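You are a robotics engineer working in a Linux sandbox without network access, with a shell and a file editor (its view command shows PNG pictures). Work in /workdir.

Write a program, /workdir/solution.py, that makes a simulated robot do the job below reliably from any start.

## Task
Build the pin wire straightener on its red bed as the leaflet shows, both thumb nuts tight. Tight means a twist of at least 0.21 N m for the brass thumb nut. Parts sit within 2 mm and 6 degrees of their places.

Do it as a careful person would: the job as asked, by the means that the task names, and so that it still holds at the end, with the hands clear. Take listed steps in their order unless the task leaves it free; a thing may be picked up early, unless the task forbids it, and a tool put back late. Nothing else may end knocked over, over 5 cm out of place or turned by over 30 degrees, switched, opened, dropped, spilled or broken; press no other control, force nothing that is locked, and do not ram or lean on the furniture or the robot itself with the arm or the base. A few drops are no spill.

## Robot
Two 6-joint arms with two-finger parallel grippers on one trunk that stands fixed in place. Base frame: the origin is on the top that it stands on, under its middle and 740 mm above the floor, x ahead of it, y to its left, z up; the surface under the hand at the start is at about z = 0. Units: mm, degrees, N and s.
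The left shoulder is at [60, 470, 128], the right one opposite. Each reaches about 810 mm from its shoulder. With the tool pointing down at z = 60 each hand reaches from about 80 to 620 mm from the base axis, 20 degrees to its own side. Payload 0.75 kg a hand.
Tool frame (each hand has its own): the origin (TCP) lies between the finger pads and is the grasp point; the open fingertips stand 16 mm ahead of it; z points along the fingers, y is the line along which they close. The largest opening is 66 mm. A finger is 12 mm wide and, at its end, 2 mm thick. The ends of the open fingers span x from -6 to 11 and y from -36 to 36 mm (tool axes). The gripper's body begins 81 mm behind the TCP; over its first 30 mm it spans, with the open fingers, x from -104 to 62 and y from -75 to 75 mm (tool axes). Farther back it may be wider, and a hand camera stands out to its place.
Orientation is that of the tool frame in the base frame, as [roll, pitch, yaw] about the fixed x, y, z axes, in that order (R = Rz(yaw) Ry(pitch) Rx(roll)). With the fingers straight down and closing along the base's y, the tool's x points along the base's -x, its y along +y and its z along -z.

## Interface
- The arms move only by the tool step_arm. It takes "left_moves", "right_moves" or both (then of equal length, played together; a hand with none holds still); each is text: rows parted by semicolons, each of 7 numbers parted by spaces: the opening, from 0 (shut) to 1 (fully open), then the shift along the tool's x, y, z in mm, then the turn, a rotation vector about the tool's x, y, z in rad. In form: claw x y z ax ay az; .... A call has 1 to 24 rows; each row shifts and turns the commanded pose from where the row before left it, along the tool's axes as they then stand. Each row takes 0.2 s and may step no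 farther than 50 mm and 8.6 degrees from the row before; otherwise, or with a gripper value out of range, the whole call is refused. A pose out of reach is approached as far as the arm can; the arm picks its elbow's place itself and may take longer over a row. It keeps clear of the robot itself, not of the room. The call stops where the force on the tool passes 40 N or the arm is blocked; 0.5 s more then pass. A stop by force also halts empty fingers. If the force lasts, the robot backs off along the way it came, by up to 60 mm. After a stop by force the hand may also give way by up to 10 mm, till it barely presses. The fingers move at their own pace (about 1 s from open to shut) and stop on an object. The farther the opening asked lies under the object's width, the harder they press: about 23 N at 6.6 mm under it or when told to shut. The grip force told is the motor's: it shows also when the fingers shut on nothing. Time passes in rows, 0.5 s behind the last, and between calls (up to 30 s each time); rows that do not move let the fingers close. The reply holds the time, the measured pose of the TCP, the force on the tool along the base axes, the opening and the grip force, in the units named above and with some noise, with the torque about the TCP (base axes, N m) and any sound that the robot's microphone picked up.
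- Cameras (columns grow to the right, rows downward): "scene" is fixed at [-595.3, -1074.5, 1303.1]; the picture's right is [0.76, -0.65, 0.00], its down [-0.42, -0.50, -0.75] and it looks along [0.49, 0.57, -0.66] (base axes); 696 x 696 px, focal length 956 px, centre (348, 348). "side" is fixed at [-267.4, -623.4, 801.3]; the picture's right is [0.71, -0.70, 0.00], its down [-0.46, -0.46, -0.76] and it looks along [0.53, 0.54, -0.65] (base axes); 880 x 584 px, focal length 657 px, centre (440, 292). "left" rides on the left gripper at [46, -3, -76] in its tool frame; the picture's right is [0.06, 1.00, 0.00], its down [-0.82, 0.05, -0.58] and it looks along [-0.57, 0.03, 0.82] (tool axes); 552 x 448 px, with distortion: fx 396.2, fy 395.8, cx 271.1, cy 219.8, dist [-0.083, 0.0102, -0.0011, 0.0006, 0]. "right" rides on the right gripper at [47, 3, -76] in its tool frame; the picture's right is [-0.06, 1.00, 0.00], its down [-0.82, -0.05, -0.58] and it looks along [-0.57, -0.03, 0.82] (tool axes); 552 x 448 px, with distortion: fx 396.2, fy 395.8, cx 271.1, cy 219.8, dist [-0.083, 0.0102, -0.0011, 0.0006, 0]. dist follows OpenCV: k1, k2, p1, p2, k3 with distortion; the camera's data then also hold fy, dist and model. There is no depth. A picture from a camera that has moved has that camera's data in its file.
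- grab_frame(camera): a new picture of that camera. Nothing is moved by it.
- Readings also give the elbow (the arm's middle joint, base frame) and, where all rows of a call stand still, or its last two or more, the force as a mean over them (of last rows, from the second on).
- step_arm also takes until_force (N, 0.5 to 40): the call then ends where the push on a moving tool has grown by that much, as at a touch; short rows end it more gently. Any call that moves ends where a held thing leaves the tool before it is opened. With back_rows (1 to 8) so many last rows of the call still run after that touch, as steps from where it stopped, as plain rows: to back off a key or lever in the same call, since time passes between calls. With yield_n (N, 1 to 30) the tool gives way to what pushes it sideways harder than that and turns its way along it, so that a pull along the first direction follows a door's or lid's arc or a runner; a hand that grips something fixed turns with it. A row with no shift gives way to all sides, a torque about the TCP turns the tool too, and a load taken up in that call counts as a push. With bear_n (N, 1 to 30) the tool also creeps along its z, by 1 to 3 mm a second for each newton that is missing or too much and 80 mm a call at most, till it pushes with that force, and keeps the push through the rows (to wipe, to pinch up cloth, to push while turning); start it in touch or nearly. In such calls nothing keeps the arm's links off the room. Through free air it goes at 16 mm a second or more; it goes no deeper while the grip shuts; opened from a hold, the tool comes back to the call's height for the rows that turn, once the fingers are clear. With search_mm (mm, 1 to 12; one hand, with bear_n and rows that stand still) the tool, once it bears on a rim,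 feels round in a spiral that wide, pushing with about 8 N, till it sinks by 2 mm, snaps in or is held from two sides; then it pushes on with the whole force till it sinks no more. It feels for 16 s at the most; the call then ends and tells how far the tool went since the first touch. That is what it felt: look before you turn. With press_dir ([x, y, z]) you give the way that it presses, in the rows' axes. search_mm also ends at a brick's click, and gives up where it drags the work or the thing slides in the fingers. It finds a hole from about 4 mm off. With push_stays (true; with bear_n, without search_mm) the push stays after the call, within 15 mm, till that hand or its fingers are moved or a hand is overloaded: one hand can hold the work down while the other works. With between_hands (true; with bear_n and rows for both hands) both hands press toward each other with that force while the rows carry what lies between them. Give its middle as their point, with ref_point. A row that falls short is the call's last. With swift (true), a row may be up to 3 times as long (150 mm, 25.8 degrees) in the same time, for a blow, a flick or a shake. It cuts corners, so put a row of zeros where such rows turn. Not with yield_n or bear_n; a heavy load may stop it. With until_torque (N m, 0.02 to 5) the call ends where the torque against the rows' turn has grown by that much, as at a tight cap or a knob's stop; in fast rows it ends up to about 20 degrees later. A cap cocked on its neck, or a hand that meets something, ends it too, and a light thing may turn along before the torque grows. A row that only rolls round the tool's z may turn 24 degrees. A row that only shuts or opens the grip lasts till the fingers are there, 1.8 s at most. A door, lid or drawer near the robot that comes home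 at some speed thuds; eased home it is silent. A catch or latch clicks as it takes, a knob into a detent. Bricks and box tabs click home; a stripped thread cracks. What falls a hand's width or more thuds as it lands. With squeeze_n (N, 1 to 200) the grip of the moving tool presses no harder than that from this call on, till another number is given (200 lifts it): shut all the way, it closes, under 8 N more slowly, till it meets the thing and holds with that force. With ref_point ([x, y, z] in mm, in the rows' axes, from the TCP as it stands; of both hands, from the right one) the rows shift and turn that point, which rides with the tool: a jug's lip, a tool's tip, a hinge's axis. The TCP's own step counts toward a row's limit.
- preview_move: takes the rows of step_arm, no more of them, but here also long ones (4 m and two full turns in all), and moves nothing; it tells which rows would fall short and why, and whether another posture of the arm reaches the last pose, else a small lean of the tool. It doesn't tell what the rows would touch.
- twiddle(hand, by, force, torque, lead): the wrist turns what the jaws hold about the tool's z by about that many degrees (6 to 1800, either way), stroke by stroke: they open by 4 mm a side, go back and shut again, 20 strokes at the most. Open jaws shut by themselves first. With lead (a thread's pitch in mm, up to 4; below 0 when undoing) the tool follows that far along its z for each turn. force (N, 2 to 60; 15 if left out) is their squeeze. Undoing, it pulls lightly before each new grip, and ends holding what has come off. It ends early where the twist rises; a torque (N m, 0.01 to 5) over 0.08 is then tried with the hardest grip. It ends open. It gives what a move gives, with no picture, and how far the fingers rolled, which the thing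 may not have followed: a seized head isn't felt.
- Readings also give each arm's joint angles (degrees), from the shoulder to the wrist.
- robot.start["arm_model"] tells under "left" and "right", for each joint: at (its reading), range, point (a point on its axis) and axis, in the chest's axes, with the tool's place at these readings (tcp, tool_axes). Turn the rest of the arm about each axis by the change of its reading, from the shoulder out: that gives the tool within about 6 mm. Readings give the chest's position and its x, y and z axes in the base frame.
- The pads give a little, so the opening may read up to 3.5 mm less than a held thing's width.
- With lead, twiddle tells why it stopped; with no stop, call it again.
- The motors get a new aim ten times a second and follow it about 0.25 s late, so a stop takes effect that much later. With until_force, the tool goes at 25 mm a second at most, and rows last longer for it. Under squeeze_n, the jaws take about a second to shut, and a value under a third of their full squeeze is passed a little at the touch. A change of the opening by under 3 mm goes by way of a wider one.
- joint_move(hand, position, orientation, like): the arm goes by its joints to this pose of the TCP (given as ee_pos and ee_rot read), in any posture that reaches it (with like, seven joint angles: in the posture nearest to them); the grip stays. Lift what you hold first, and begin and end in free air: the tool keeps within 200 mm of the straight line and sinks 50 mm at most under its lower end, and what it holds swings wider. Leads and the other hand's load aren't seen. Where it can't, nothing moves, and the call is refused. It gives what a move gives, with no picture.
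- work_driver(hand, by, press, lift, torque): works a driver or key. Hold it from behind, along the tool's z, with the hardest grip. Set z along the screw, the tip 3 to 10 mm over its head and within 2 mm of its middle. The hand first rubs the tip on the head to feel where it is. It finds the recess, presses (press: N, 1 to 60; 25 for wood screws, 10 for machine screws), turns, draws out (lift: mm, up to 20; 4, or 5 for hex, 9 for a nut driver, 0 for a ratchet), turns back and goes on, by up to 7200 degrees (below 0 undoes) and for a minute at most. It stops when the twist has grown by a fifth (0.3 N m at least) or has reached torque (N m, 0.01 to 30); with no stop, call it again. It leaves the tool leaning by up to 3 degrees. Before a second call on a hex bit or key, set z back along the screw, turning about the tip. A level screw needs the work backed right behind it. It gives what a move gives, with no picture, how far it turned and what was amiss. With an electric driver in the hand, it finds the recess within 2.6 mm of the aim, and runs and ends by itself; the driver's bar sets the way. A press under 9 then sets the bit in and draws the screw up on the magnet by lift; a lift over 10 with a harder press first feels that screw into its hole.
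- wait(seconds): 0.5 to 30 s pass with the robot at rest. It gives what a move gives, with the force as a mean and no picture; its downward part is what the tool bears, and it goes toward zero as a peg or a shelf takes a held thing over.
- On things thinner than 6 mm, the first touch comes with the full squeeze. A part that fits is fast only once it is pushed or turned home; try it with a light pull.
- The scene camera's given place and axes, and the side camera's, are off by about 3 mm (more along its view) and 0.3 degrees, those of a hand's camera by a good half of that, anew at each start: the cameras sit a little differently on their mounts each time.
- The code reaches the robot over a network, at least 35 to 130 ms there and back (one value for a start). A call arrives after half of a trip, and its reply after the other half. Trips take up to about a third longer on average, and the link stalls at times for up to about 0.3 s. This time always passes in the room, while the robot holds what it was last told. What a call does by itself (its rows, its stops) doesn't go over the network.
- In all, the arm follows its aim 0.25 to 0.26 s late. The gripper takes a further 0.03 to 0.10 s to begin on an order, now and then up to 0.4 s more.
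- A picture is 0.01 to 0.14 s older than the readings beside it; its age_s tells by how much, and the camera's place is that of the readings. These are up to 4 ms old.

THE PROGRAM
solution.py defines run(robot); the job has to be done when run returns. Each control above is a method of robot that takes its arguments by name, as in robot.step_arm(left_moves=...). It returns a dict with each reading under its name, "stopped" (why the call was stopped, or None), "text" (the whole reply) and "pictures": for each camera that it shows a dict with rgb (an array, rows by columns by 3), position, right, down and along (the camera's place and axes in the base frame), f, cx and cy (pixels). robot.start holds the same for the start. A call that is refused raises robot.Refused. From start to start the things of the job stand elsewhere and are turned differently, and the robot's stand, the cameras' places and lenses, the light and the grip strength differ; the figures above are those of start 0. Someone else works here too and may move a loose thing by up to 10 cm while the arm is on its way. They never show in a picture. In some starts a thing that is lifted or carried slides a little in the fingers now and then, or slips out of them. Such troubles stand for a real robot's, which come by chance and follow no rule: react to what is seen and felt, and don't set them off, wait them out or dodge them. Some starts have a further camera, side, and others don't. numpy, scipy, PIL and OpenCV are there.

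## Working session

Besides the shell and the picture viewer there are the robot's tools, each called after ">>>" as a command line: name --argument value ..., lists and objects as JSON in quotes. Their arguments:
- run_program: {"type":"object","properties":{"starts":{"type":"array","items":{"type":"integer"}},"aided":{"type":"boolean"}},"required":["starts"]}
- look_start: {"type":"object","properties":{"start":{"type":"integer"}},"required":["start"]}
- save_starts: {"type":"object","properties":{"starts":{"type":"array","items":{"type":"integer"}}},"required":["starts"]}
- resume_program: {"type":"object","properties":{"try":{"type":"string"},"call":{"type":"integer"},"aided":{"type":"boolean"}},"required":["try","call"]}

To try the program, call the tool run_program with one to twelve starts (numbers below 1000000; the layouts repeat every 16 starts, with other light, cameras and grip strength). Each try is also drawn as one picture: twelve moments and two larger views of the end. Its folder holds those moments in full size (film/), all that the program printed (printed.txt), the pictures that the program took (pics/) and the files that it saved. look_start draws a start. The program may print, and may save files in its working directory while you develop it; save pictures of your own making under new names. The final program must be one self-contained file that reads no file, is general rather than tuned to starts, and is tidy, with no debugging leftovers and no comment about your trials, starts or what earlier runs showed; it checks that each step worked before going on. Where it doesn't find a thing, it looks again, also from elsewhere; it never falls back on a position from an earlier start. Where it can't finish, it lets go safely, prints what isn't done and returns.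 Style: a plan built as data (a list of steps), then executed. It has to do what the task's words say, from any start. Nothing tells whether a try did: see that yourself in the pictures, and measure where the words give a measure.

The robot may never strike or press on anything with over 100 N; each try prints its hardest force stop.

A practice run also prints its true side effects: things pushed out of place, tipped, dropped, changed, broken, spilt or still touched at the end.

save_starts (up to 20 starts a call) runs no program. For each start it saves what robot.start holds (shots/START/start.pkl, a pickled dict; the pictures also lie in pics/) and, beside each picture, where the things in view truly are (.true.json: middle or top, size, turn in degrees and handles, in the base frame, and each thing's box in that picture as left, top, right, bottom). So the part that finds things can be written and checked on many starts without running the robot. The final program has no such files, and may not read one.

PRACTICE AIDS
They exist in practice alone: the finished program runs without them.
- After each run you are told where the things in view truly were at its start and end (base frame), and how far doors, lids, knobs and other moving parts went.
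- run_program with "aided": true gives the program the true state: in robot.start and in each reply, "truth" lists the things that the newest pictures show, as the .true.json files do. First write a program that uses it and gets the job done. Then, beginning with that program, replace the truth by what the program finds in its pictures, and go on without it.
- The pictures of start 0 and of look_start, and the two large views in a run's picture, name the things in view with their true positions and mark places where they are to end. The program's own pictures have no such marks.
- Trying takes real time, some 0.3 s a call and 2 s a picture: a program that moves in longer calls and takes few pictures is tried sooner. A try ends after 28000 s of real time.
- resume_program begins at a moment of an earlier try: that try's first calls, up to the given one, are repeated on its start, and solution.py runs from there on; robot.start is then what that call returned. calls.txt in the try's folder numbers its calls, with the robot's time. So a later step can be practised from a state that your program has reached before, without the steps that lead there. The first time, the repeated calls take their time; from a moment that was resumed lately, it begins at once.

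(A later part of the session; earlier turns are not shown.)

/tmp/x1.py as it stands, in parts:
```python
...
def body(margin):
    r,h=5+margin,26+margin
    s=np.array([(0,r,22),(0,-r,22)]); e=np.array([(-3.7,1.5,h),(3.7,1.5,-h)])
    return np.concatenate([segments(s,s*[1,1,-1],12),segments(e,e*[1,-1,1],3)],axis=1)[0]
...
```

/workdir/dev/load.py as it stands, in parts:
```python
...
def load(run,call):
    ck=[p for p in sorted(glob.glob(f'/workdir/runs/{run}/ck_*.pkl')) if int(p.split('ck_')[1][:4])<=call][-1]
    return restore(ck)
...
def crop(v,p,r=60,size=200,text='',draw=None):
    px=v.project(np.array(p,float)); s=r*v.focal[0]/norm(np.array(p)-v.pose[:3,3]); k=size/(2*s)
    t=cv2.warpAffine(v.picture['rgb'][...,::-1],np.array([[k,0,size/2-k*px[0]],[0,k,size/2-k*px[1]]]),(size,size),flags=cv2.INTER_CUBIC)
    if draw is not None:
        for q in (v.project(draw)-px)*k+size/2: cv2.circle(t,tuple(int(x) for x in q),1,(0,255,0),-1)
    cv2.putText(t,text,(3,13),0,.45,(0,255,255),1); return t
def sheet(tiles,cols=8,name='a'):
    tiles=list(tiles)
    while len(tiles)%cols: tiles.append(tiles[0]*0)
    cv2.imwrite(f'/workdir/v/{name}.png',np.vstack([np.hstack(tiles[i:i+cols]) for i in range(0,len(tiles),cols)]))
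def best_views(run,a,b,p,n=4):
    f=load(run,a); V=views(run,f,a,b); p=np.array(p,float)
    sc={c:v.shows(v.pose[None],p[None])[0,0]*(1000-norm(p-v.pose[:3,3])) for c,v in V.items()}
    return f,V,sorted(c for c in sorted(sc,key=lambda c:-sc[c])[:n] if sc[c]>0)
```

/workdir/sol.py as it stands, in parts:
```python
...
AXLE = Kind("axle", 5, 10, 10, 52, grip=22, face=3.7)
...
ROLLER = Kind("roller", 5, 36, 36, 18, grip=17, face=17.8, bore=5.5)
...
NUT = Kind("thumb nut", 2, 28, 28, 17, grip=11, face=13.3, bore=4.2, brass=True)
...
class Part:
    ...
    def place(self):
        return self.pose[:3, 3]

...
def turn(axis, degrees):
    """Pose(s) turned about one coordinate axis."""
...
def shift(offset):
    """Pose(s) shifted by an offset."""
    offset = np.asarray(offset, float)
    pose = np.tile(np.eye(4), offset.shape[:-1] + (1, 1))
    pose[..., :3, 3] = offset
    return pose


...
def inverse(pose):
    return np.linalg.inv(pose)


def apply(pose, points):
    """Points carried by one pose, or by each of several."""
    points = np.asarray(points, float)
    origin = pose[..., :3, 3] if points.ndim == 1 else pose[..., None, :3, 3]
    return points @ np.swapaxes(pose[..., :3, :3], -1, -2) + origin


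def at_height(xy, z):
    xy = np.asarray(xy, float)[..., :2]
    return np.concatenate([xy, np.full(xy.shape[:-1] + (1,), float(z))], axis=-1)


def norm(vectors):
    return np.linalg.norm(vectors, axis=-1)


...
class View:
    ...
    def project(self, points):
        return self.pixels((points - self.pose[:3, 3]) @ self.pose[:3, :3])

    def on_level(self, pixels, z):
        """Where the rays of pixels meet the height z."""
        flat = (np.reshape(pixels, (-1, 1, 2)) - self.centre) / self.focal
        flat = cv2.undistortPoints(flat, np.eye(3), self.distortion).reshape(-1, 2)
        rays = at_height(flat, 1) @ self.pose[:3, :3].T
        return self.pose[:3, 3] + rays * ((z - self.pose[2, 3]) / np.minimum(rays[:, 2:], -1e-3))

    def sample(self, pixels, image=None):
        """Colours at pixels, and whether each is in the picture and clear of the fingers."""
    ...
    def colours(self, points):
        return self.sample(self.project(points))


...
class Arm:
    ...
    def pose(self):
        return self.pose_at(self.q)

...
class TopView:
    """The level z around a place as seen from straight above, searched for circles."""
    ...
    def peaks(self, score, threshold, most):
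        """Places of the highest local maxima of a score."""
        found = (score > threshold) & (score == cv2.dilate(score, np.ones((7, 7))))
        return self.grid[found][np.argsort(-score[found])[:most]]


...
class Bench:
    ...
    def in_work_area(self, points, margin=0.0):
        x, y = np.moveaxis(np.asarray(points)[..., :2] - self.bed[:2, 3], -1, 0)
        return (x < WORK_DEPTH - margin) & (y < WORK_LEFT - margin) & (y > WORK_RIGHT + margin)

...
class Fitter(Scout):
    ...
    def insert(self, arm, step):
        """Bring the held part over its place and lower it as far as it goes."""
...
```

```bash
cd /workdir; sed -n 291,530p src/60_build.py
```

```text
                    height = self.sink(arm, tool_at, part.foot, step.floor, 2, limit + TOUCH)
            self.check_held(arm)
            if height < step.caught:
                return True
            LOG("  STALL", height - step.entry)
            keep_view("stall_" + part.kind.name, arm.look(), held=part.pose, bed=self.bench.bed)
            if height > step.entry + 1.8:
                # Touching early means that the part has slid down in the fingers, which looked like a shift.
                part.pose = unmeasured @ shift(UP * (step.entry - height))
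            arm.ease()
            arm.retreat(tool_at(step.entry + 16))
        return False

    def on_studs(self, arm):
        """Whether an arm holds the plate where a stud may be through it."""
        offset = apply(inverse(self.bench.bed) @ arm.pose, arm.held.foot)
        return arm.held.kind is PLATE and norm(offset[:2]) < 8 and offset[2] < STUD_TOP + 3

    def lower_plate(self, arm, step, seat):
        """Work the plate down over the studs and then the axles; gives whether it went on.

        Drawn back it would hook on a stud, so where it is held up it is only levelled and shifted a little.
        """
        part, free, asides, held_up = arm.held, min(arm.push, 0), itertools.cycle(ASIDES), True
        for _ in range(2 * len(ASIDES)):
            self.check_held(arm)
            self.measure_grip(arm)
            ends = apply(arm.pose @ part.pose, at_height(STUDS, -PLATE.height))[:, 2]
            top, tool_at = min(ends.max(), step.entry + 1), guide(part, seat)
            LOG("  ends", ends)
            if held_up or np.ptp(ends) > 4:
                tool_at = guide(part, seat, next(asides))
                self.centre(arm, tool_at, part.foot, top + 2, 0.6, 12 if top > step.entry else 4, free + TOUCH)
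            stage = step.entry - 6 if top > step.entry - 2.5 else step.floor
            height = self.sink(arm, tool_at, part.foot, stage, 2 if stage > step.floor else 4, free + 2.5 * TOUCH)
            if height < step.caught + 2:
                self.check_held(arm)
                return True
            held_up = height > stage + 2 or top < step.entry + 1 and stage > step.floor
            if held_up:
                LOG("  STALL", height - step.entry)
                arm.ease(free + 2)
        return False

    def insert(self, arm, step):
        """Bring the held part over its place and lower it as far as it goes."""
        kind, goal = step.kind, self.goal(step)
        stance = best_stance(arm, arm.held.pose, Part(kind, goal), self.bench.solids(), step.rise, self.shunned)
        if not np.isfinite(stance.cost):
            raise Trouble(f"the {kind.name} can't be put in its place as it is held")
        seat = goal @ turn("z", stance.spin)
        if not self.on_studs(arm):
            self.travel(arm, guide(arm.held, seat)(step.entry + HOVER))
        if not (self.lower_plate if kind is PLATE else self.lower_part)(arm, step, seat):
            self.shunned.append(arm.pose)
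            raise Trouble(f"the {kind.name} does not go into its place")

    def let_go(self, arm, rise):
        kind, arm.held = arm.held.kind, None
        arm.ease()
        arm.set_opening(release_opening(kind))
        if rise:
            arm.lift(rise)

    def lay(self, arm, pose):
        """Lower the held part until it rests on the table at a pose."""
        part, level = arm.held, pose[2, 3]

        def tool_at(height):
            return shift(UP * (height - level)) @ pose @ inverse(part.pose)

        self.travel(arm, tool_at(level + LIFT))
        self.check_held(arm)
        limit = arm.push + TOUCH
        self.sink(arm, tool_at, part.place, level + 6, 8, limit)
        self.sink(arm, tool_at, part.place, level - 8, 2.5, limit)
        self.check_held(arm)

    def set_down(self, stance, spot):
        self.lay(stance.arm, spot @ turn("z", stance.spin))
        self.bench.parts.append(Part(stance.arm.held.kind, spot))
        self.let_go(stance.arm, LIFT)

    def clear_hands(self):
        """Set whatever a hand still holds down on the table.  A plate that is on the studs stays there."""
        for arm in self.arms:
            if arm.held and self.on_studs(arm):
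                self.let_go(arm, LIFT)
            if arm.held and self.still_holds(arm):
                kind, solids = arm.held.kind, self.bench.solids()
                spots = free_spots(self.bench, kind, arm.pose[:3, 3])[:12]
                stances = [best_stance(arm, arm.held.pose, Part(kind, spot), solids, LIFT) for spot in spots]
                if not any(np.isfinite(stance.cost) for stance in stances):
                    raise Trouble(f"there is no room to set the {kind.name} down")
                self.set_down(*min(zip(stances, spots), key=lambda option: option[0].cost))

    def shows_in_place(self, view, step):
        goal = self.goal(step)
        if step.kind is AXLE:
            top = find_axle_top(view, goal[:3, 3], 5)
            LOG("  check", None if top is None else top - goal[:3, 3])
            return top is not None and norm(top - goal[:3, 3]) < 3
        seen, support = fit_face(view, step.kind, goal)
        LOG("  check", (seen - goal)[:3, 3], support)
        return support > 0.35 and norm((seen - goal)[:3, 3]) < 2 and has_colour_of(step.kind, view, seen)

    def confirm(self, step):
        """Enter a step's part as built if it shows in its place, from where the nearer hand is or from elsewhere."""
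        part = Part(step.kind, self.goal(step), built=True)
        arm = min(self.arms, key=lambda arm: norm(arm.pose[:3, 3] - part.place))
        views = [arm.look()]
        keep_view("done_" + step.kind.name, views[0], part=part.pose, bed=self.bench.bed)
        self.bench.parts.append(part)
        for turned in (25, -25, None):
            if views[-1] and self.shows_in_place(views[-1], step):
                return True
            views.append(turned and self.look_at(arm, part.place, turned, 0, 190))
        self.bench.parts.remove(part)
        if step.kind is PLATE:
            self.note_resting_plate(filter(None, views))
        return False

    def put(self, step):
        # A part that left the fingers over its place may have fallen into it.
        was_there = any(norm((place - self.goal(step)[:3, 3])[:2]) < 40 for place in self.trail)
        if was_there and self.missing([step.kind]) and self.confirm(step):
            return
        arm = self.fetch(step)
        self.insert(arm, step)
        self.let_go(arm, step.rise + 15)
        if not self.confirm(step):
            raise Trouble(f"the {step.kind.name} does not show in its place")

    # The thumb nuts

    def nut_height(self, view, step, underside):
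        """The height of the underside of a nut on its stud, as seen near a guess; the guess if it doesn't show."""
        guess = self.goal(step, underside)
        seen, support = find_face(view, NUT, guess, 8)
        ray, miss = seen[:3, 3] - view.pose[:3, 3], (guess - seen)[:2, 3]
        along = miss @ ray[:2] / (ray[:2] @ ray[:2])
        LOG("  nut", underside + along * ray[2], support, norm(miss - along * ray[:2]))
        return underside + along * ray[2] if support > 0.55 and norm(miss - along * ray[:2]) < 2 else underside

    def twist_home(self, arm):
        """Turn a seated nut on in small steps until the twist is high or the fingers slide; gives the twist reached."""
        twists, most = [0.0, 0.0], 0.0
        while len(twists) < 24 and most < TIGHT and arm.q[5] < JOINT_HIGH[5] - 3:
            arm.roll(2, 1.1)
            twists.append(arm.twist)
            most = max(most, np.mean(twists[-3:]))
        LOG("   tighten", arm.q[5], np.array(twists[2:]), arm.reply[arm.hand + "_finger_force"])
        return most

    def tighten(self, step):
        """Turn a nut down its stud by strokes of the wrist, looking at its height after each, until it is tight."""
        stud, point, underside = self.goal(step)[:3, 3], UP * FINGER_TIP, step.entry
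        arm = min(self.arms, key=lambda arm: norm((stud - arm.shoulder)[:2]) - 100 * self.in_the_way(arm)
                  + 1000 * ~arm.reaches(tool_pose(stud + UP * 60, arm.heading_to(stud)), 20))

        def tool_at(tips):
            return tool_pose(at_height(stud, tips), arm.heading_to(stud) + WRIST_SWING, 0, point)

        arm.opening = NUT_OPENING
        self.travel(arm, tool_at(underside + NUT.height + 20))
        underside, twist = self.nut_height(arm.look(), step, underside), 0.0
        for _ in range(15):
            tips = underside + NUT.height - NUT.grip
            self.centre(arm, tool_at, point, tips, 1.0, 9, arm.push + TOUCH)
            arm.ease()
            arm.set_opening(0)
            arm.rest(2)
            if abs(arm.width - NUT.width + 1) > 3.5:
                arm.set_opening(NUT_OPENING)
                raise Trouble("the fingers did not close on the thumb nut")
            if underside > step.entry - 1:
                # A light push starts the thread.
                self.sink(arm, tool_at, point, tips - 4, 1.5, arm.push + 3)
            # A fast stroke rebounds from its stop, so a nut that is already tight enough only gets a last slow turn.
            start, last_turn = arm.q[5], twist > TIGHT_ENOUGH
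            stopped = last_turn or arm.roll(WRIST_SWING - start, 20, until_torque=0.15)["stopped"]
            LOG("  stroke", start, arm.q[5], bool(stopped), arm.twist, arm.reply[arm.hand + "_contact_force"], arm.width)
            underside = max(step.floor, underside - PITCH * (arm.q[5] - start) / 360)
            twist = self.twist_home(arm) if stopped and underside < step.floor + 2 else 0.0
            arm.set_opening(NUT_OPENING)
            view = arm.look()
            keep_view("stroke", view, part=self.goal(step, underside))
            underside = self.nut_height(view, step, underside)
            if (last_turn or twist > TIGHT) and underside < step.floor + 1.5:
                self.bench.built(NUT)[-1].pose = self.goal(step)
                arm.lift(LIFT)
                return
            arm.roll(-WRIST_SWING - arm.q[5], 22)
        raise Trouble("the thumb nut does not come tight")

    def do(self, step):
        """Carry out a step; after a mishap, clear the hands and try again."""
        self.shunned, self.trail = [], []
        for _ in range(ATTEMPTS):
            try:
                self.clear_hands()
                return getattr(self, step.verb)(step)
            except MISHAPS as trouble:
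                LOG("TROUBLE", trouble if isinstance(trouble, Trouble) else traceback.format_exc())
                checkpoint(self, "trouble")
                mishap = trouble
        raise mishap

    def withdraw(self):
        """Leave the hands empty and clear of the work."""
        for _ in range(3):
            try:
                self.clear_hands()
                return self.park()
            except MISHAPS as trouble:
                mishap = trouble
        raise mishap


def make_plan():
    """The leaflet's steps in its order.  The middle rollers go first, while there is room for the fingers."""
    axle_top = HOLE_FLOOR + AXLE.height
    plan = [Step("put", AXLE, tuple(hole), BED_TOP, HOLE_FLOOR) for hole in HOLES]
    plan += [Step("put", SPACER, tuple(hole), axle_top, BED_TOP) for hole in HOLES]
    plan += [Step("put", ROLLER, tuple(hole), axle_top, BED_TOP + SPACER.height) for hole in HOLES[[2, 1, 3, 0, 4]]]
    plan += [Step("put", PLATE, (0, 0), STUD_TOP, POST_TOP)]
    for stud in STUDS:
        plan += [Step("put", NUT, tuple(stud), STUD_TOP, THREAD_START),
                 Step("tighten", NUT, tuple(stud), THREAD_START, POST_TOP + PLATE.height)]
    return plan
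```

```bash
cd /workdir; cat dev/load.py; echo ------; cat /tmp/x1.py; echo ------; cat dev/axle_cases.py; echo -----; cat dev/harness.py; echo ------; cat dev/t_inject.py; echo -----; cat dev/t_all.py; cat build.sh mk.sh; df -h /workdir | tail -1; nproc
```

```text
"""load(run, call): the Fitter of the checkpoint before a call; views(run, fitter, a, b): the hand views between two calls"""
import sys,glob,json,pickle; sys.path.insert(0,'/workdir')
import sol; from sol import *
sol.LOG=lambda *a:None; sol.keep_view=lambda *a,**k:None
def load(run,call):
    ck=[p for p in sorted(glob.glob(f'/workdir/runs/{run}/ck_*.pkl')) if int(p.split('ck_')[1][:4])<=call][-1]
    return restore(ck)
def views(run,f,a,b):
    d=f'/workdir/runs/{run}'; calls=[int(l.split()[0]) for l in open(d+'/calls.txt') if 'grab_frame' in l]
    pics=sorted((p for p in glob.glob(d+'/pics/*.json') if '/000_' not in p and 'true' not in p),key=lambda p:int(p.split('/')[-1].split('_')[0]))
    out={}
    for c,p in zip(calls,pics):
        hand=p[:-5].split('_')[-1]
        if a<=c<=b and hand in('left','right'):
            pic=json.load(open(p)); pic['rgb']=cv2.imread(p[:-4]+'png')[...,::-1].copy(); arm=f.arms[hand=='right']
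            out[c]=View(pic,arm,arm._solve(camera_pose(pic)@inverse(arm.mount)),66.)
    return out
def crop(v,p,r=60,size=200,text='',draw=None):
    px=v.project(np.array(p,float)); s=r*v.focal[0]/norm(np.array(p)-v.pose[:3,3]); k=size/(2*s)
    t=cv2.warpAffine(v.picture['rgb'][...,::-1],np.array([[k,0,size/2-k*px[0]],[0,k,size/2-k*px[1]]]),(size,size),flags=cv2.INTER_CUBIC)
    if draw is not None:
        for q in (v.project(draw)-px)*k+size/2: cv2.circle(t,tuple(int(x) for x in q),1,(0,255,0),-1)
    cv2.putText(t,text,(3,13),0,.45,(0,255,255),1); return t
def sheet(tiles,cols=8,name='a'):
    tiles=list(tiles)
    while len(tiles)%cols: tiles.append(tiles[0]*0)
    cv2.imwrite(f'/workdir/v/{name}.png',np.vstack([np.hstack(tiles[i:i+cols]) for i in range(0,len(tiles),cols)]))
def best_views(run,a,b,p,n=4):
    f=load(run,a); V=views(run,f,a,b); p=np.array(p,float)
    sc={c:v.shows(v.pose[None],p[None])[0,0]*(1000-norm(p-v.pose[:3,3])) for c,v in V.items()}
    return f,V,sorted(c for c in sorted(sc,key=lambda c:-sc[c])[:n] if sc[c]>0)
------
import sys; sys.path.insert(0,'/workdir/dev')
from load import *
C=pickle.load(open('/workdir/axle_cases.pkl','rb'))
def facing(view,middles):
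    x,y,z=np.moveaxis(apply(inverse(middles),view.pose[:3,3]),-1,0)
    return middles@turn('z',np.degrees(np.arctan2(y,x)))@turn('x',180*(z<0))
def body(margin):
    r,h=5+margin,26+margin
    s=np.array([(0,r,22),(0,-r,22)]); e=np.array([(-3.7,1.5,h),(3.7,1.5,-h)])
    return np.concatenate([segments(s,s*[1,1,-1],12),segments(e,e*[1,-1,1],3)],axis=1)[0]
def score(views,poses,mode,mi,mo):
    tot=n=0
    for v in views:
        tones=np.log((v.image+np.float32(6))/v.tint.astype(np.float32)); F=facing(v,poses)
        (i,seen),(o,_)=(v.sample(v.project(apply(F,body(m))),tones) for m in(mi,mo))
        grey=np.clip((i[...,2]-i[...,0])/0.15,0,1); d=i-o
        c={'norm':np.minimum(norm(d)/.35,1),'gnorm':grey*np.minimum(norm(d)/.35,1),'chroma':np.clip((d[...,2]-d[...,0])/.25,0,1),
           'both':np.clip((d[...,2]-d[...,0])/.3,0,1)*.5+.5*grey*np.minimum(norm(d)/.6,1)}[mode]
        tot=tot+(c*seen).sum(1); n=n+seen.sum(1)
    return tot/np.maximum(n,20*len(views))
def fit(V,g,mode,mi,mo):
    px=V[0].project(g[:3,3]); t=np.arange(-42,43,7); places=np.vstack([V[0].on_level(px,z) for z in np.arange(2.5,60,2.5)])
    att=(g@turn('z',np.degrees(np.arctan2(g[2,1],g[2,0])))); a=lay=None
    yaw=np.degrees(np.arctan2(g[1,2],g[0,2])); att=(turn('z',yaw+t)[:,None]@turn('y',90+t)).reshape(-1,4,4)
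    P=(shift(places)[:,None]@att).reshape(-1,4,4); s=score(V,P,mode,mi,mo); best=P[s.argmax()]
    rng=np.random.default_rng(0)
    for sc in(1,.7,.5,.3,.2):
        r=rng.normal(size=(300,5))*sc; r[0]=0
        P=best@shift(r[:,:3]*2)@turn('x',r[:,3]*4)@turn('y',r[:,4]*4); s=score(V,P,mode,mi,mo); best=P[s.argmax()]
    return best,s.max()
D=[]
for x in C:
    f=load(x['run'],x['c']); D.append(list(views(x['run'],f,x['c']-30,x['c']).values())[-3:])
for mode,mi,mo in [('gnorm',-1.5,1),('chroma',-1.5,1),('chroma',-2.2,.7),('both',-1.5,1),('both',-2.2,.7)]:
    R=[fit(V,x['pose'],mode,mi,mo) for V,x in zip(D,C)]
    print(mode,mi,mo,'true',np.array([s for (p,s),x in zip(R,C) if x['true']]))
    print('  dz',np.array([p[2,3]-x['true']['centre'][2] for (p,s),x in zip(R,C) if x['true']]).round().astype(int),'tilt',np.array([np.degrees(np.arcsin(abs(p[2,2]))) for (p,s),x in zip(R,C) if x['true']]).round().astype(int))
    print('  false',np.sort([s for (p,s),x in zip(R,C) if not x['true']])[::-1][:12])
pickle.dump([(x,p,s) for (p,s),x in zip(R,C)],open('/tmp/r.pkl','wb'))
o=sorted([i for i,x in enumerate(C) if not x['true']],key=lambda i:-R[i][1])[:8]
sheet([crop(D[i][1],R[i][0][:3,3],55,190,f"{C[i]['run'][9:]}/{C[i]['c']} {R[i][1]:.2f} z{R[i][0][2,3]:.0f}",apply(facing(D[i][1],R[i][0]),body(0))) for i in o])
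------
"""all three-view episodes for fallen axles -> axle_cases.pkl"""
import sys,re; sys.path.insert(0,'/workdir/dev')
from load import *
C=[]
for d in sorted(glob.glob('/workdir/runs/01[78]_*')+glob.glob('/workdir/runs/024_*')):
    run=d.split('/')[-1]
    for p in sorted(glob.glob(d+'/view_*_tumbled_axle.pkl')):
        c=int(p.split('view_')[1][:4]); k=pickle.load(open(p,'rb'))
        m=re.search(rf'\[{c} \d+\]   tumbled! \[([^\]]*)\] \[([^\]]*)\] ([\d.]+)( \d)?',open(d+'/out.txt').read())
        if not m or (m.group(4) and int(m.group(4))<3): continue
        try: f=load(run,c)
        except Exception as e: continue
        V=list(views(run,f,c-30,c).values())[-3:]; pos=k['part'][:3,3]
        true=[t for t in k['truth'] or [] if 'axle' in t['name'] and t.get('tilt',0)>20 and norm(np.array(t['centre'])-pos)<25]
        key=(run,tuple(np.round(pos/12)))
        if any(x['key']==key for x in C): continue
        C.append(dict(key=key,run=run,c=c,pose=k['part'],support=float(m.group(3)),true=true[0] if true else None))
pickle.dump(C,open('/workdir/axle_cases.pkl','wb'))
for x in C:
    if x['true']: print(x['run'],x['c'],x['pose'][:3,3].round(),x['pose'][2,2].round(2),x['support'],x['true']['centre'],x['true']['tilt'])
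print('false',sorted(x['support'] for x in C if not x['true']))
-----

# ---- dev harness
import pickle,time,os,traceback,sys
np.set_printoptions(precision=2,suppress=True,linewidth=190)
_out=None; _R=None
def LOG(*a):
    global _out
    if _out is None: _out=open('out.txt','w')
    print(f'[{_R.n} {_R.t:.0f}]' if _R else '',*[round(float(x),2) if isinstance(x,(float,np.floating)) else x for x in a],file=_out,flush=True)
class Proxy:
    def __init__(s,r,n=0): s.r=r; s.n=n; s.t=0; s.start=r.start; s.Refused=r.Refused; s.pics=0; s._tr=s.truth=None
    def __getattr__(s,k):
        f=getattr(s.r,k)
        def g(**kw):
            rep=f(**kw); s.n+=1; s.t=rep.get('time',s.t); s.truth=rep.get('truth') if rep.get('pictures') else getattr(s,'_tr',None); s._tr=s.truth
            if k not in('step_arm','grab_frame') or rep.get('stopped') or len(kw)>1: LOG('    >',k,{a:b for a,b in kw.items() if 'moves' not in a},'::',rep['text'].split('\n')[0][:300] if not rep.get('stopped') else rep['stopped'])
            for l in rep['text'].split('\n'):
                if any(w in l for w in('sound','heard','microphone','thud','click','crack')): LOG('    SOUND',l[:200],[k for k in rep if 'sound' in k or 'hear' in k])
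            return rep
        return g
def keep(name,obj):
    pickle.dump(obj,open(name+'.pkl','wb'))
def keep_view(tag,v,**extra):
    keep(f'view_{_R.n:04d}_{tag}',dict(picture=v.picture,hand=v.arm.hand,q=v.q,opening=v.opening,errors=v.arm.errors,mount=v.arm.mount,tint=v.arm.tint,shoulder=v.arm.shoulder,links=v.arm.links,truth=_R.truth,**extra))
def checkpoint(b,tag):
    rob=b.robot; b.robot=None
    for a in b.arms: a.robot=None
    views,si=b.views,b.sightings; b.views=[next(v for v in views if v.arm is a) for a in b.arms]; b.sightings=[]
    def cv(o):
        if isinstance(o,Kind): return ('K',o.name)
    class Pk(pickle.Pickler):
        def persistent_id(s,o): return ('K','up' if o is UPTURNED_NUT else o.name) if isinstance(o,Kind) else ('C',o.__name__) if isinstance(o,type) and o.__name__ in globals() and globals()[o.__name__] is o and o.__name__!='Rotation' else None
    Pk(open(f'ck_{_R.n:04d}_{tag}.pkl','wb')).dump(b); b.robot=rob; b.views,b.sightings=views,si
    for a in b.arms: a.robot=rob
def restore(path,robot=None):
    class Up(pickle.Unpickler):
        def persistent_load(s,i): return globals()[i[1].replace('Builder','Fitter')] if i[0]=='C' else UPTURNED_NUT if i[1]=='up' else next(k for k in(AXLE,PLATE)+RINGS if k.name==i[1])
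    b=Up(open(path,'rb')).load(); b.robot=robot
    for a in b.arms:
        a.robot=robot
        if not hasattr(a,'tint'): a.tint=np.array([1.22,1,.77])
    return b

_T=[]
def TRACE(a,before,aim):
    if _R: _T.append(dict(n=_R.n,t=_R.t,hand=a.hand,q0=before,aim=aim,q=a.q,lag=a.lag,F=a.reply[a.hand+'_contact_force'],M=a.reply[a.hand+'_ft_torque'],w=a.width,held=a.held and a.held.kind.name,j=a.reply[a.hand+'_joint angles']))
------
# dev only: drop the held part at a random row of a carry
_k=int(os.getcwd().split('start')[-1]); _rng=np.random.default_rng(_k); _armed=[False]
_steps=set(_rng.choice(5,3,replace=False)) if _k%3==0 else set(_rng.choice(range(5,10),2,replace=False))|set(_rng.choice(range(10,15),2,replace=False))|{16+2*int(_rng.integers(2))}
_send=Arm.send; _do=Fitter.do; _swing=Scout.swing; _in=[False]
def _do2(b,step):
    _armed[0]=make_plan().index(step) in _steps; return _do(b,step)
def _swing2(b,arm,pose):
    _in[0]=True
    try: return _swing(b,arm,pose)
    finally: _in[0]=False
def _send2(a,aims,**o):
    if not(_armed[0] and _in[0] and a.held and len(aims)>=5): return _send(a,aims,**o)
    _armed[0]=False; aims=np.array(aims)[:24]; k=int(_rng.integers(0,max(1,int(len(aims)*0.7)-1))); part=aims[:k+4]
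    (key,text),=a._rows(part).items(); rows=[r.split() for r in text.split(';')]
    for r in rows[k:]: r[0]=str((a.held.kind.width+14)/66)
    a._take_reply(a.robot.step_arm(**{key:';'.join(map(' '.join,rows))}),part); a.set_opening(0); a.rest(2)
    LOG('INJECT',a.held.kind.name,k,len(aims),a.pose[:3,3],a.width); a.reply['stopped']='injected'; return a.reply
Arm.send,Fitter.do,Scout.swing=_send2,_do2,_swing2
-----
_run=run
def run(robot):
    global _R
    _R=robot=Proxy(robot); do=Fitter.do; sv=Fitter.survey; plan=make_plan()
    def do2(b,step):
        do(b,step); checkpoint(b,f'step{plan.index(step)}')
    def sv2(b):
        sv(b); checkpoint(b,'survey')
        for p in b.bench.parts: LOG(p.kind.name,p.place,p.quality)
    Fitter.do,Fitter.survey=do2,sv2
    import builtins
    globals()['print']=lambda *a,**k: builtins.print(*a,**k) if k else builtins.print(str(a[0])[:160])
    try: _run(robot); LOG('END')
    except Exception: print('crash'); LOG(traceback.format_exc())
    finally: keep('trace',_T)
#!/bin/bash
cd /workdir; cat src/*.py "$@" > solution.py; python3 -m py_compile solution.py; cp solution.py sol.py
cd /workdir; cat src/*.py dev/harness.py > sol.py; python3 -m py_compile sol.py
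/dev/vda        252G   17G   65G  20% /
2
```

```bash
cd /workdir; ./mk.sh; cat > /tmp/v1.py <<'E'
import sys; sys.path.insert(0,'/workdir/dev')
from load import *
T=[]
for run,a,b,p in [('024_start82',788,840,(299,-154,18)),('024_start94',920,960,(136,-70,18)),('024_start88',1080,1160,(206,102,14)),('024_start81',214,228,(338,82,5)),('024_start96',213,250,(463,187,5)),('024_start93',214,258,(392,470,50))]:
    f,V,cs=best_views(run,a,b,p,6)
    t=[crop(V[c],p,55,200,f'{run[9:]}/{c}') for c in cs]
    T+=t+[np.zeros((200,200,3),np.uint8)]*(6-len(t))
sheet(T,6)
E
python3 /tmp/v1.py
```

```text
(no output)
```

View /workdir/v/a.png

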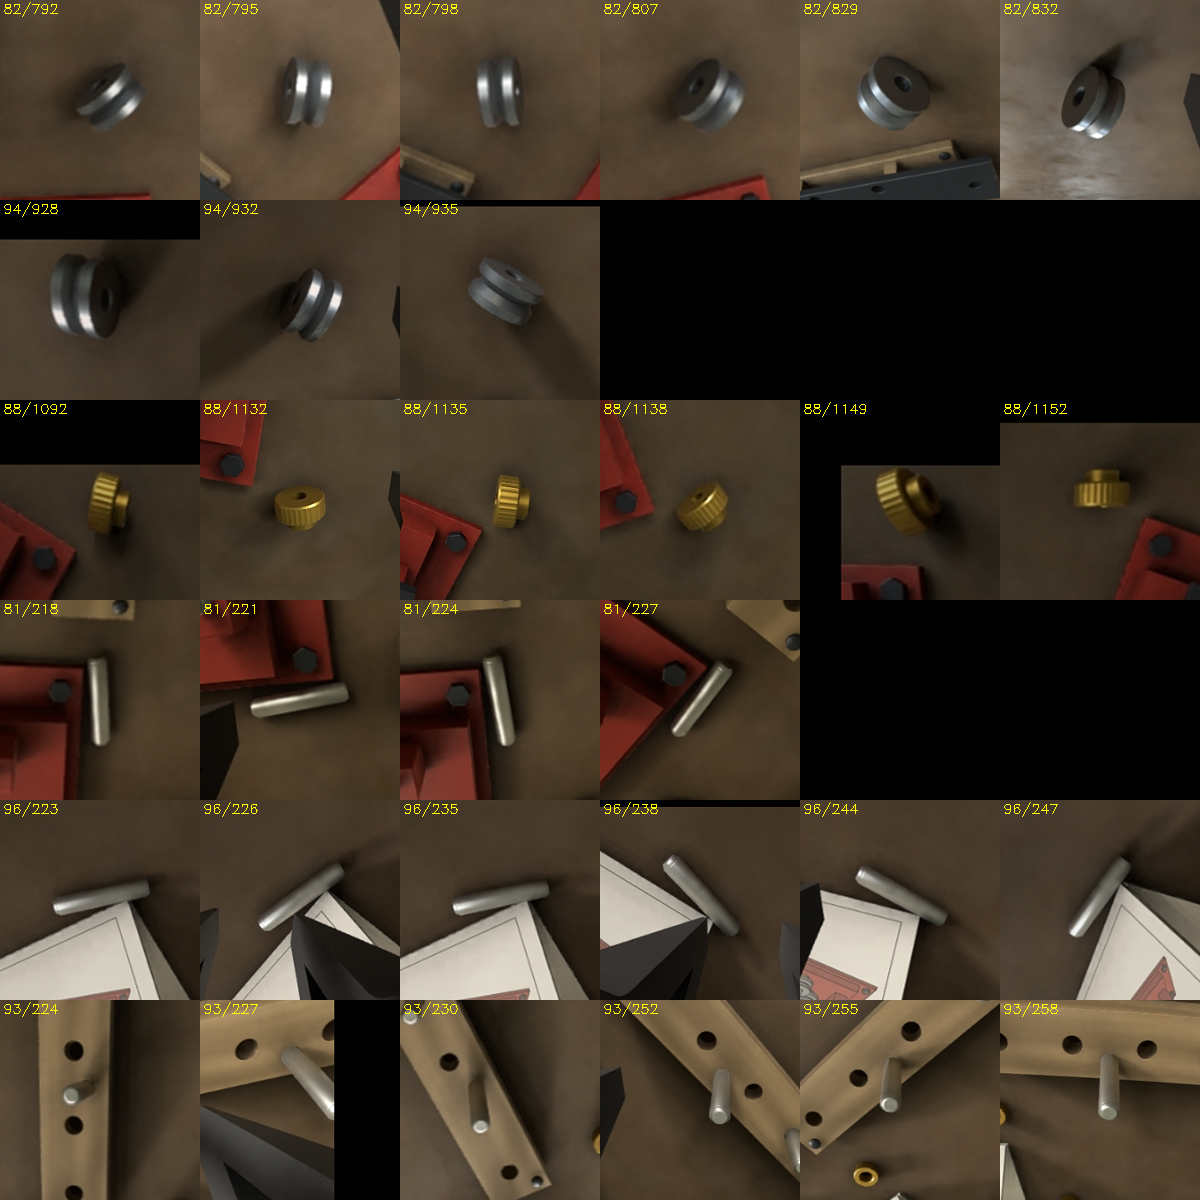

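```bash
cd /workdir; cat > /tmp/body.py <<'E'
import sys; sys.path.insert(0,'/workdir/dev')
from load import *
HEAD=10.
def thick(kind): return HEAD if kind.name==NUT.name else kind.height
def silhouette(view,kind,middles,margin):
    x,y,z=np.moveaxis(apply(inverse(middles),view.pose[:3,3]),-1,0)
    h=thick(kind); radius,half=kind.width/2+margin,h/2+margin
    a=np.radians(np.linspace(-1,1,int(kind.width/3))*(25 if kind is AXLE else 75))
    end=at_height((kind.face+margin)*np.column_stack([-np.cos(a),np.sin(a)]),half)
    side=np.linspace([0,radius,-0.42*h],[0,radius,0.42*h],int(h/4))
    pts=np.vstack([end,side]); pts=np.vstack([pts,-pts])
    return apply(middles@turn('z',np.degrees(np.arctan2(y,x)))@turn('x',180*(z<0)),pts)
def hue(kind): return np.array([0,1.,-1]) if kind.brass else np.array([-1.,0,1])
def score(views,kind,P,mode='both'):
    tot=n=0
    for v in views:
        tones=np.log((v.image+np.float32(6))/v.tint.astype(np.float32))
        (i,seen),(o,s2)=(v.sample(v.project(silhouette(v,kind,P,m)),tones) for m in(-1.5,1))
        own=np.clip(i@hue(kind)/0.15,0,1); d=i-o
        c={'both':np.clip(d@hue(kind)/.3,0,1)*.5+.5*own*np.minimum(norm(d)/.6,1),
           'edge':np.minimum(norm(d)/.3,1),
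           'mix':np.clip(d@hue(kind)/.3,0,1)*.5+.5*np.minimum(norm(d)/.4,1),
           'max':np.maximum(np.clip(d@hue(kind)/.3,0,1),np.clip(-d[...,0]/.3,0,1)*(d@hue(kind)>-0.05))}[mode]
        tot=tot+(c*seen).sum(1); n=n+seen.sum(1)
    return tot/np.maximum(n,0.65*seen.shape[1]*len(views))
def patches(view,kind):
    z=kind.width/2; top=TopView(view,z)
    col,seen=view.colours(top.grid); own=np.clip(np.log((col+6)/view.tint)@hue(kind)/.3,0,1).astype(np.float32)*seen
    s=kind.width/top.step
    sc=cv2.GaussianBlur(own,(0,0),s/5)-cv2.GaussianBlur(own,(0,0),s*.6)
    pk=top.peaks(sc,0.15,20); return pk,np.sort(sc[(sc>0.15)&(sc==cv2.dilate(sc,np.ones((7,7))))])[::-1][:20]
def fit(views,kind,place,mode):
    off=at_height(np.mgrid[-6:7:3,-6:7:3].reshape(2,-1).T,0)
    P=(shift(place+off)[:,None]@turn('z',np.arange(0,180,10))@turn('y',90)).reshape(-1,4,4)
    s=score(views,kind,P,mode); best=P[s.argmax()]
    g=np.mgrid[-1:2,-1:2,-1:2].reshape(3,-1).T
    for sc in(2,2,1,1,.5):
        P=best@shift(at_height(g[:,:2],0)[:,::-1]*sc)@turn('x',g[:,2]*3*sc); s=score(views,kind,P,mode); best=P[s.argmax()]
    return best,s.max()
E
cat > /tmp/x2.py <<'E'
exec(open('/tmp/body.py').read())
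T=[]
for run,a,b,p,kind in [('024_start82',788,840,(299,-154,18),ROLLER),('024_start94',920,960,(136,-70,18),ROLLER),('024_start88',1080,1160,(206,102,14),NUT)]:
    f,V,cs=best_views(run,a,b,p,8); p=np.array(p,float)
    for mode in('both','edge','mix','max'):
        tr,fa=[],[]
        for c,v in V.items():
            pk,sc=patches(v,kind)
            for q,s0 in zip(pk,sc):
                known=[x for x in f.bench.parts if norm(v.on_level(v.project(q),x.place[2])[0]-x.place)<22 and norm(x.place-p)>30]
                if known or not f.bench.in_work_area(q): continue
                P,s=fit([v],kind,q,mode)
                if norm(q-p)<25:
                    tr.append((c,round(float(s0),2),round(float(s),2),int(np.degrees(np.arctan2(P[1,2],P[0,2]))%180),tuple((P[:2,3]-p[:2]).round().astype(int).tolist())))
                    if mode=='mix': T.append(crop(v,P[:3,3],45,150,f'{c} {s:.2f}',silhouette(v,kind,P,0)))
                else: fa.append((s,c,P))
        fa.sort(key=lambda x:-x[0])
        print(run,mode,'true',tr); print('    false',len(fa),np.array([x[0] for x in fa[:8]]))
        if mode=='mix': T+=[crop(V[c],P[:3,3],45,150,f'F{c} {s:.2f}',silhouette(V[c],kind,P,0)) for s,c,P in fa[:4]]
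sheet(T,8)
E
time python3 /tmp/x2.py
```

```text
024_start82 both true [(792, 0.53, 0.67, 125, (-5, -1)), (795, 0.51, 0.65, 126, (-5, -2)), (798, 0.52, 0.68, 119, (-5, -2)), (807, 0.51, 0.64, 121, (-5, -2)), (813, 0.54, 0.61, 122, (-5, -2)), (826, 0.25, 0.49, 155, (-9, -6)), (829, 0.53, 0.62, 109, (-6, -2)), (832, 0.2, 0.42, 160, (-8, -13))]
    false 215 [0.91 0.8  0.69 0.69 0.69 0.68 0.64 0.64]
024_start82 edge true [(792, 0.53, 0.89, 124, (-2, -5)), (795, 0.51, 0.86, 127, (-2, -5)), (798, 0.52, 0.9, 122, (-6, -2)), (807, 0.51, 0.86, 53, (-2, -3)), (813, 0.54, 0.87, 101, (-5, -5)), (826, 0.25, 0.68, 145, (-13, -9)), (829, 0.53, 0.62, 105, (13, -6)), (832, 0.2, 0.81, 173, (-7, -4))]
    false 215 [1.   0.98 0.96 0.94 0.94 0.91 0.89 0.86]
024_start82 mix true [(792, 0.53, 0.74, 124, (-5, -1)), (795, 0.51, 0.72, 125, (-5, -1)), (798, 0.52, 0.75, 119, (-4, -2)), (807, 0.51, 0.71, 124, (-5, -2)), (813, 0.54, 0.69, 122, (-5, -2)), (826, 0.25, 0.52, 159, (-8, -6)), (829, 0.53, 0.7, 109, (-6, -2)), (832, 0.2, 0.45, 160, (-8, -13))]
    false 215 [0.93 0.8  0.73 0.71 0.7  0.68 0.66 0.65]
024_start82 max true [(792, 0.53, 0.85, 124, (-5, -1)), (795, 0.51, 0.82, 124, (-5, -2)), (798, 0.52, 0.81, 122, (-5, -2)), (807, 0.51, 0.86, 121, (-5, -2)), (813, 0.54, 0.81, 122, (-5, -2)), (826, 0.25, 0.5, 124, (-10, -7)), (829, 0.53, 0.81, 109, (-6, -2)), (832, 0.2, 0.49, 128, (-7, -4))]
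    false 215 [0.95 0.75 0.68 0.67 0.66 0.65 0.65 0.65]
024_start94 both true [(924, 0.29, 0.18, 18, (-4, -15)), (928, 0.47, 0.56, 4, (-8, 0)), (932, 0.49, 0.69, 3, (-8, -1)), (935, 0.52, 0.93, 1, (-6, 0)), (941, 0.21, 0.1, 150, (0, -24))]
    false 142 [0.86 0.82 0.82 0.82 0.81 0.8  0.79 0.78]
024_start94 edge true [(924, 0.29, 0.41, 18, (2, -13)), (928, 0.47, 0.99, 177, (-7, 1)), (932, 0.49, 0.94, 168, (-5, 1)), (935, 0.52, 1.0, 3, (-6, 0)), (941, 0.21, 0.37, 178, (-10, -18))]
    false 142 [1.   0.99 0.98 0.98 0.97 0.96 0.94 0.94]
024_start94 mix true [(924, 0.29, 0.24, 18, (-4, -15)), (928, 0.47, 0.72, 178, (-7, 0)), (932, 0.49, 0.79, 9, (-7, 0)), (935, 0.52, 0.98, 3, (-6, 0)), (941, 0.21, 0.18, 0, (-11, -23))]
    false 142 [0.87 0.86 0.85 0.84 0.83 0.83 0.83 0.82]
024_start94 max true [(924, 0.29, 0.27, 17, (-5, -14)), (928, 0.47, 0.72, 4, (-8, 1)), (932, 0.49, 0.82, 170, (-5, -1)), (935, 0.52, 0.99, 1, (-6, 0)), (941, 0.21, 0.21, 24, (-13, -14))]
    false 142 [0.91 0.88 0.88 0.88 0.86 0.85 0.84 0.84]
024_start88 both true [(1085, 0.61, 0.88, 88, (0, 5)), (1088, 0.62, 0.93, 108, (-1, 2)), (1092, 0.64, 0.95, 110, (0, 2)), (1114, 0.64, 0.83, 114, (-1, 3)), (1129, 0.61, 0.94, 110, (0, 3)), (1132, 0.64, 0.93, 105, (-1, 4)), (1135, 0.64, 0.92, 108, (-1, 3)), (1138, 0.64, 0.87, 107, (0, 3)), (1145, 0.61, 0.9, 105, (-1, 3)), (1149, 0.64, 0.97, 111, (1, 3)), (1152, 0.63, 0.9, 105, (0, 3))]
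    false 46 [0.73 0.69 0.55 0.48 0.48 0.46 0.43 0.39]
024_start88 edge true [(1085, 0.61, 1.0, 114, (1, 2)), (1088, 0.62, 1.0, 111, (1, 2)), (1092, 0.64, 1.0, 105, (1, 2)), (1114, 0.64, 1.0, 111, (1, 2)), (1129, 0.61, 1.0, 117, (0, 3)), (1132, 0.64, 1.0, 114, (1, 3)), (1135, 0.64, 1.0, 111, (0, 3)), (1138, 0.64, 1.0, 114, (1, 3)), (1145, 0.61, 1.0, 116, (1, 2)), (1149, 0.64, 1.0, 114, (2, 1)), (1152, 0.63, 1.0, 111, (1, 2))]
    false 46 [0.97 0.93 0.93 0.91 0.91 0.91 0.91 0.9 ]
024_start88 mix true [(1085, 0.61, 0.91, 87, (0, 5)), (1088, 0.62, 0.94, 107, (-1, 2)), (1092, 0.64, 0.96, 114, (0, 3)), (1114, 0.64, 0.9, 116, (-1, 3)), (1129, 0.61, 1.0, 108, (0, 4)), (1132, 0.64, 0.98, 107, (-1, 4)), (1135, 0.64, 0.94, 104, (-1, 4)), (1138, 0.64, 0.93, 108, (0, 4)), (1145, 0.61, 0.93, 110, (-2, 3)), (1149, 0.64, 0.97, 111, (1, 3)), (1152, 0.63, 0.94, 105, (0, 4))]
    false 46 [0.8  0.74 0.65 0.64 0.61 0.61 0.57 0.57]
024_start88 max true [(1085, 0.61, 0.9, 88, (0, 5)), (1088, 0.62, 0.9, 131, (6, 9)), (1092, 0.64, 0.98, 114, (0, 3)), (1114, 0.64, 0.88, 124, (0, 3)), (1129, 0.61, 1.0, 111, (2, 3)), (1132, 0.64, 0.99, 106, (-1, 4)), (1135, 0.64, 0.9, 102, (-2, 3)), (1138, 0.64, 0.92, 100, (0, 6)), (1145, 0.61, 0.87, 80, (-2, 5)), (1149, 0.64, 0.93, 108, (-1, 3)), (1152, 0.63, 0.9, 106, (-1, 4))]
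    false 46 [0.77 0.76 0.74 0.73 0.71 0.69 0.69 0.67]
real	2m0.379s
user	1m56.740s
sys	0m3.439s
```

View /workdir/v/a.png

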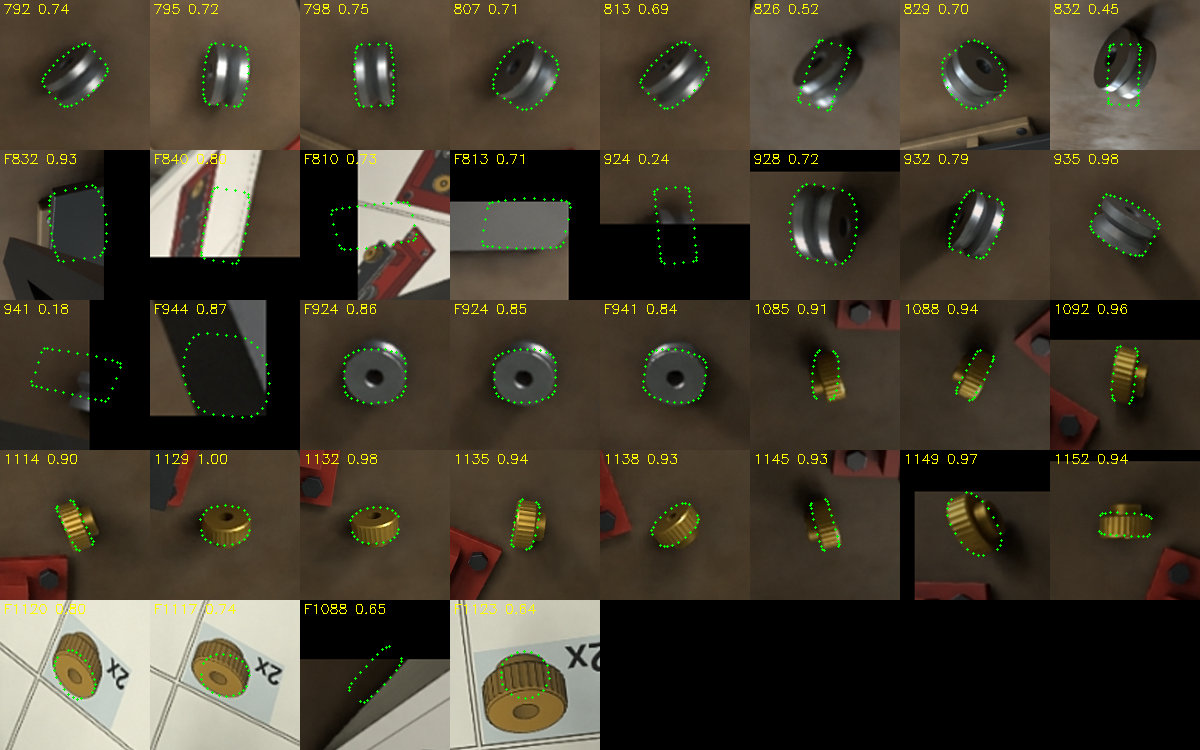

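```bash
cd /workdir; grep -n "stopped\|force on" runs/024_start87/out.txt | head; grep -n -B14 -A8 -m2 "::.*force" runs/024_start87/out.txt | cut -c1-220 | head -70
python3 - <<'E'
import re,glob,numpy as np,pickle
# push before / after the approach move in take
d=[]
for r in glob.glob('/workdir/runs/021_*'):
    T={t['n']:t for t in pickle.load(open(r+'/trace.pkl','rb'))}
    L=open(r+'/out.txt').read().split('\n')
    for i,l in enumerate(L):
        m=re.match(r'\[(\d+) \d+\]   sight',l)
        if m:
            n=int(m.group(1))
            if n-1 in T and n+1 in T: d.append((T[n-1]['F'][2],T[n+1]['F'][2]))
d=np.array(d); print(len(d),np.percentile(d,[0,1,10,50,90,99,100],axis=0).T.round(1),np.percentile(d[:,1]-d[:,0],[0,1,50,99,100]).round(1))
E
```

```text
293:[423 620]     > step_arm {} :: stopped in row 1 (left hand): the force on the tool passed its limit at 40 N (the readings are from after the stop); the commanded pose is now the measured one
297:[426 622]     > step_arm {} :: stopped in row 1 (left hand): the force on the tool passed its limit at 42 N (the readings are from after the stop); the commanded pose is now the measured one
301:[429 625]     > step_arm {} :: stopped in row 1 (left hand): the force on the tool passed its limit at 45 N (the readings are from after the stop); the commanded pose is now the measured one
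279-[403 573]   swing left [415.93 -63.57 161.8 ] 0 0.0 25.0
280-[406 576]   swing left [453.44 -38.63 161.8 ] 0 0.0 25.0
281-[409 579]   tumbled! [ 513.98 -154.23   49.63] [ 0.79 -0.55 -0.26] 0.41 3
282-[409 579]  search left [315.    28.43 235.  ] 4.2 ['axle']
283-[409 579]   swing left [277.5   93.38 235.  ] 0 0.0 25.0
284-[412 584]   tumbled? [352.62 120.52   0.75] [-0.15 -0.89 -0.43] 0.67
285-[412 584]   swing left [323.36 125.92  87.79] 0 0.0 25.0
286-[415 590]   swing left [358.02 149.78  87.79] 0 0.0 25.0
287-[418 594]   tumbled! [348.23 120.61  17.77] [-0.11 -0.84 -0.53] 0.61 3
288-[418 594]  search left [277.5   93.38 235.  ] 2.6 []
289-[418 594] STEP put the axle at (-17.5, -28) on the bed [345.47  98.78   3.92] 71.47 ('left', 90, 195, 165) [200.  20.   5.]
290-[418 594]   swing left [323.77  74.68  68.76] 0 0.0 7.2
291-[421 617]   sight axle [345.47  98.78   3.92] [345.98  98.13   3.56] 0.98
292-[422 619]    centre 3.73 31.23 28.0
293:[423 620]     > step_arm {} :: stopped in row 1 (left hand): the force on the tool passed its limit at 40 N (the readings are from after the stop); the commanded pose is now the measured one
294-[423 620]    centre 4.2 31.04 -0.3
295-[424 620]    centre 4.06 31.37 14.3
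296-[425 621]    centre 4.35 31.59 27.3
297:[426 622]     > step_arm {} :: stopped in row 1 (left hand): the force on the tool passed its limit at 42 N (the readings are from after the stop); the commanded pose is now the measured one
298-[426 622]    centre 5.68 31.9 0.0
299-[427 623]    centre 6.12 29.98 13.7
300-[428 624]    centre 5.67 29.75 28.3
301-[429 625]     > step_arm {} :: stopped in row 1 (left hand): the force on the tool passed its limit at 45 N (the readings are from after the stop); the commanded pose is now the measured one
302-[430 626]    sink [-10.78 -15.71  35.44] [-5.8, 11.6, 4.6]
303-[431 627]    sink [-10.46 -15.85  35.53] [-7.7, 17.0, 16.4]
304-[432 628]   grip False 23.6 2.4 [  4.47   2.39 -40.1 ]
305-[436 631] TROUBLE the fingers did not close well on the axle
223 [[-1.8 -1.3 -0.9  0.2  1.7  2.3  2.8]
 [-1.7 -0.5  0.3  1.4  2.1  2.8  2.9]] [-3.4 -1.9  1.2  3.1  4.2]
```

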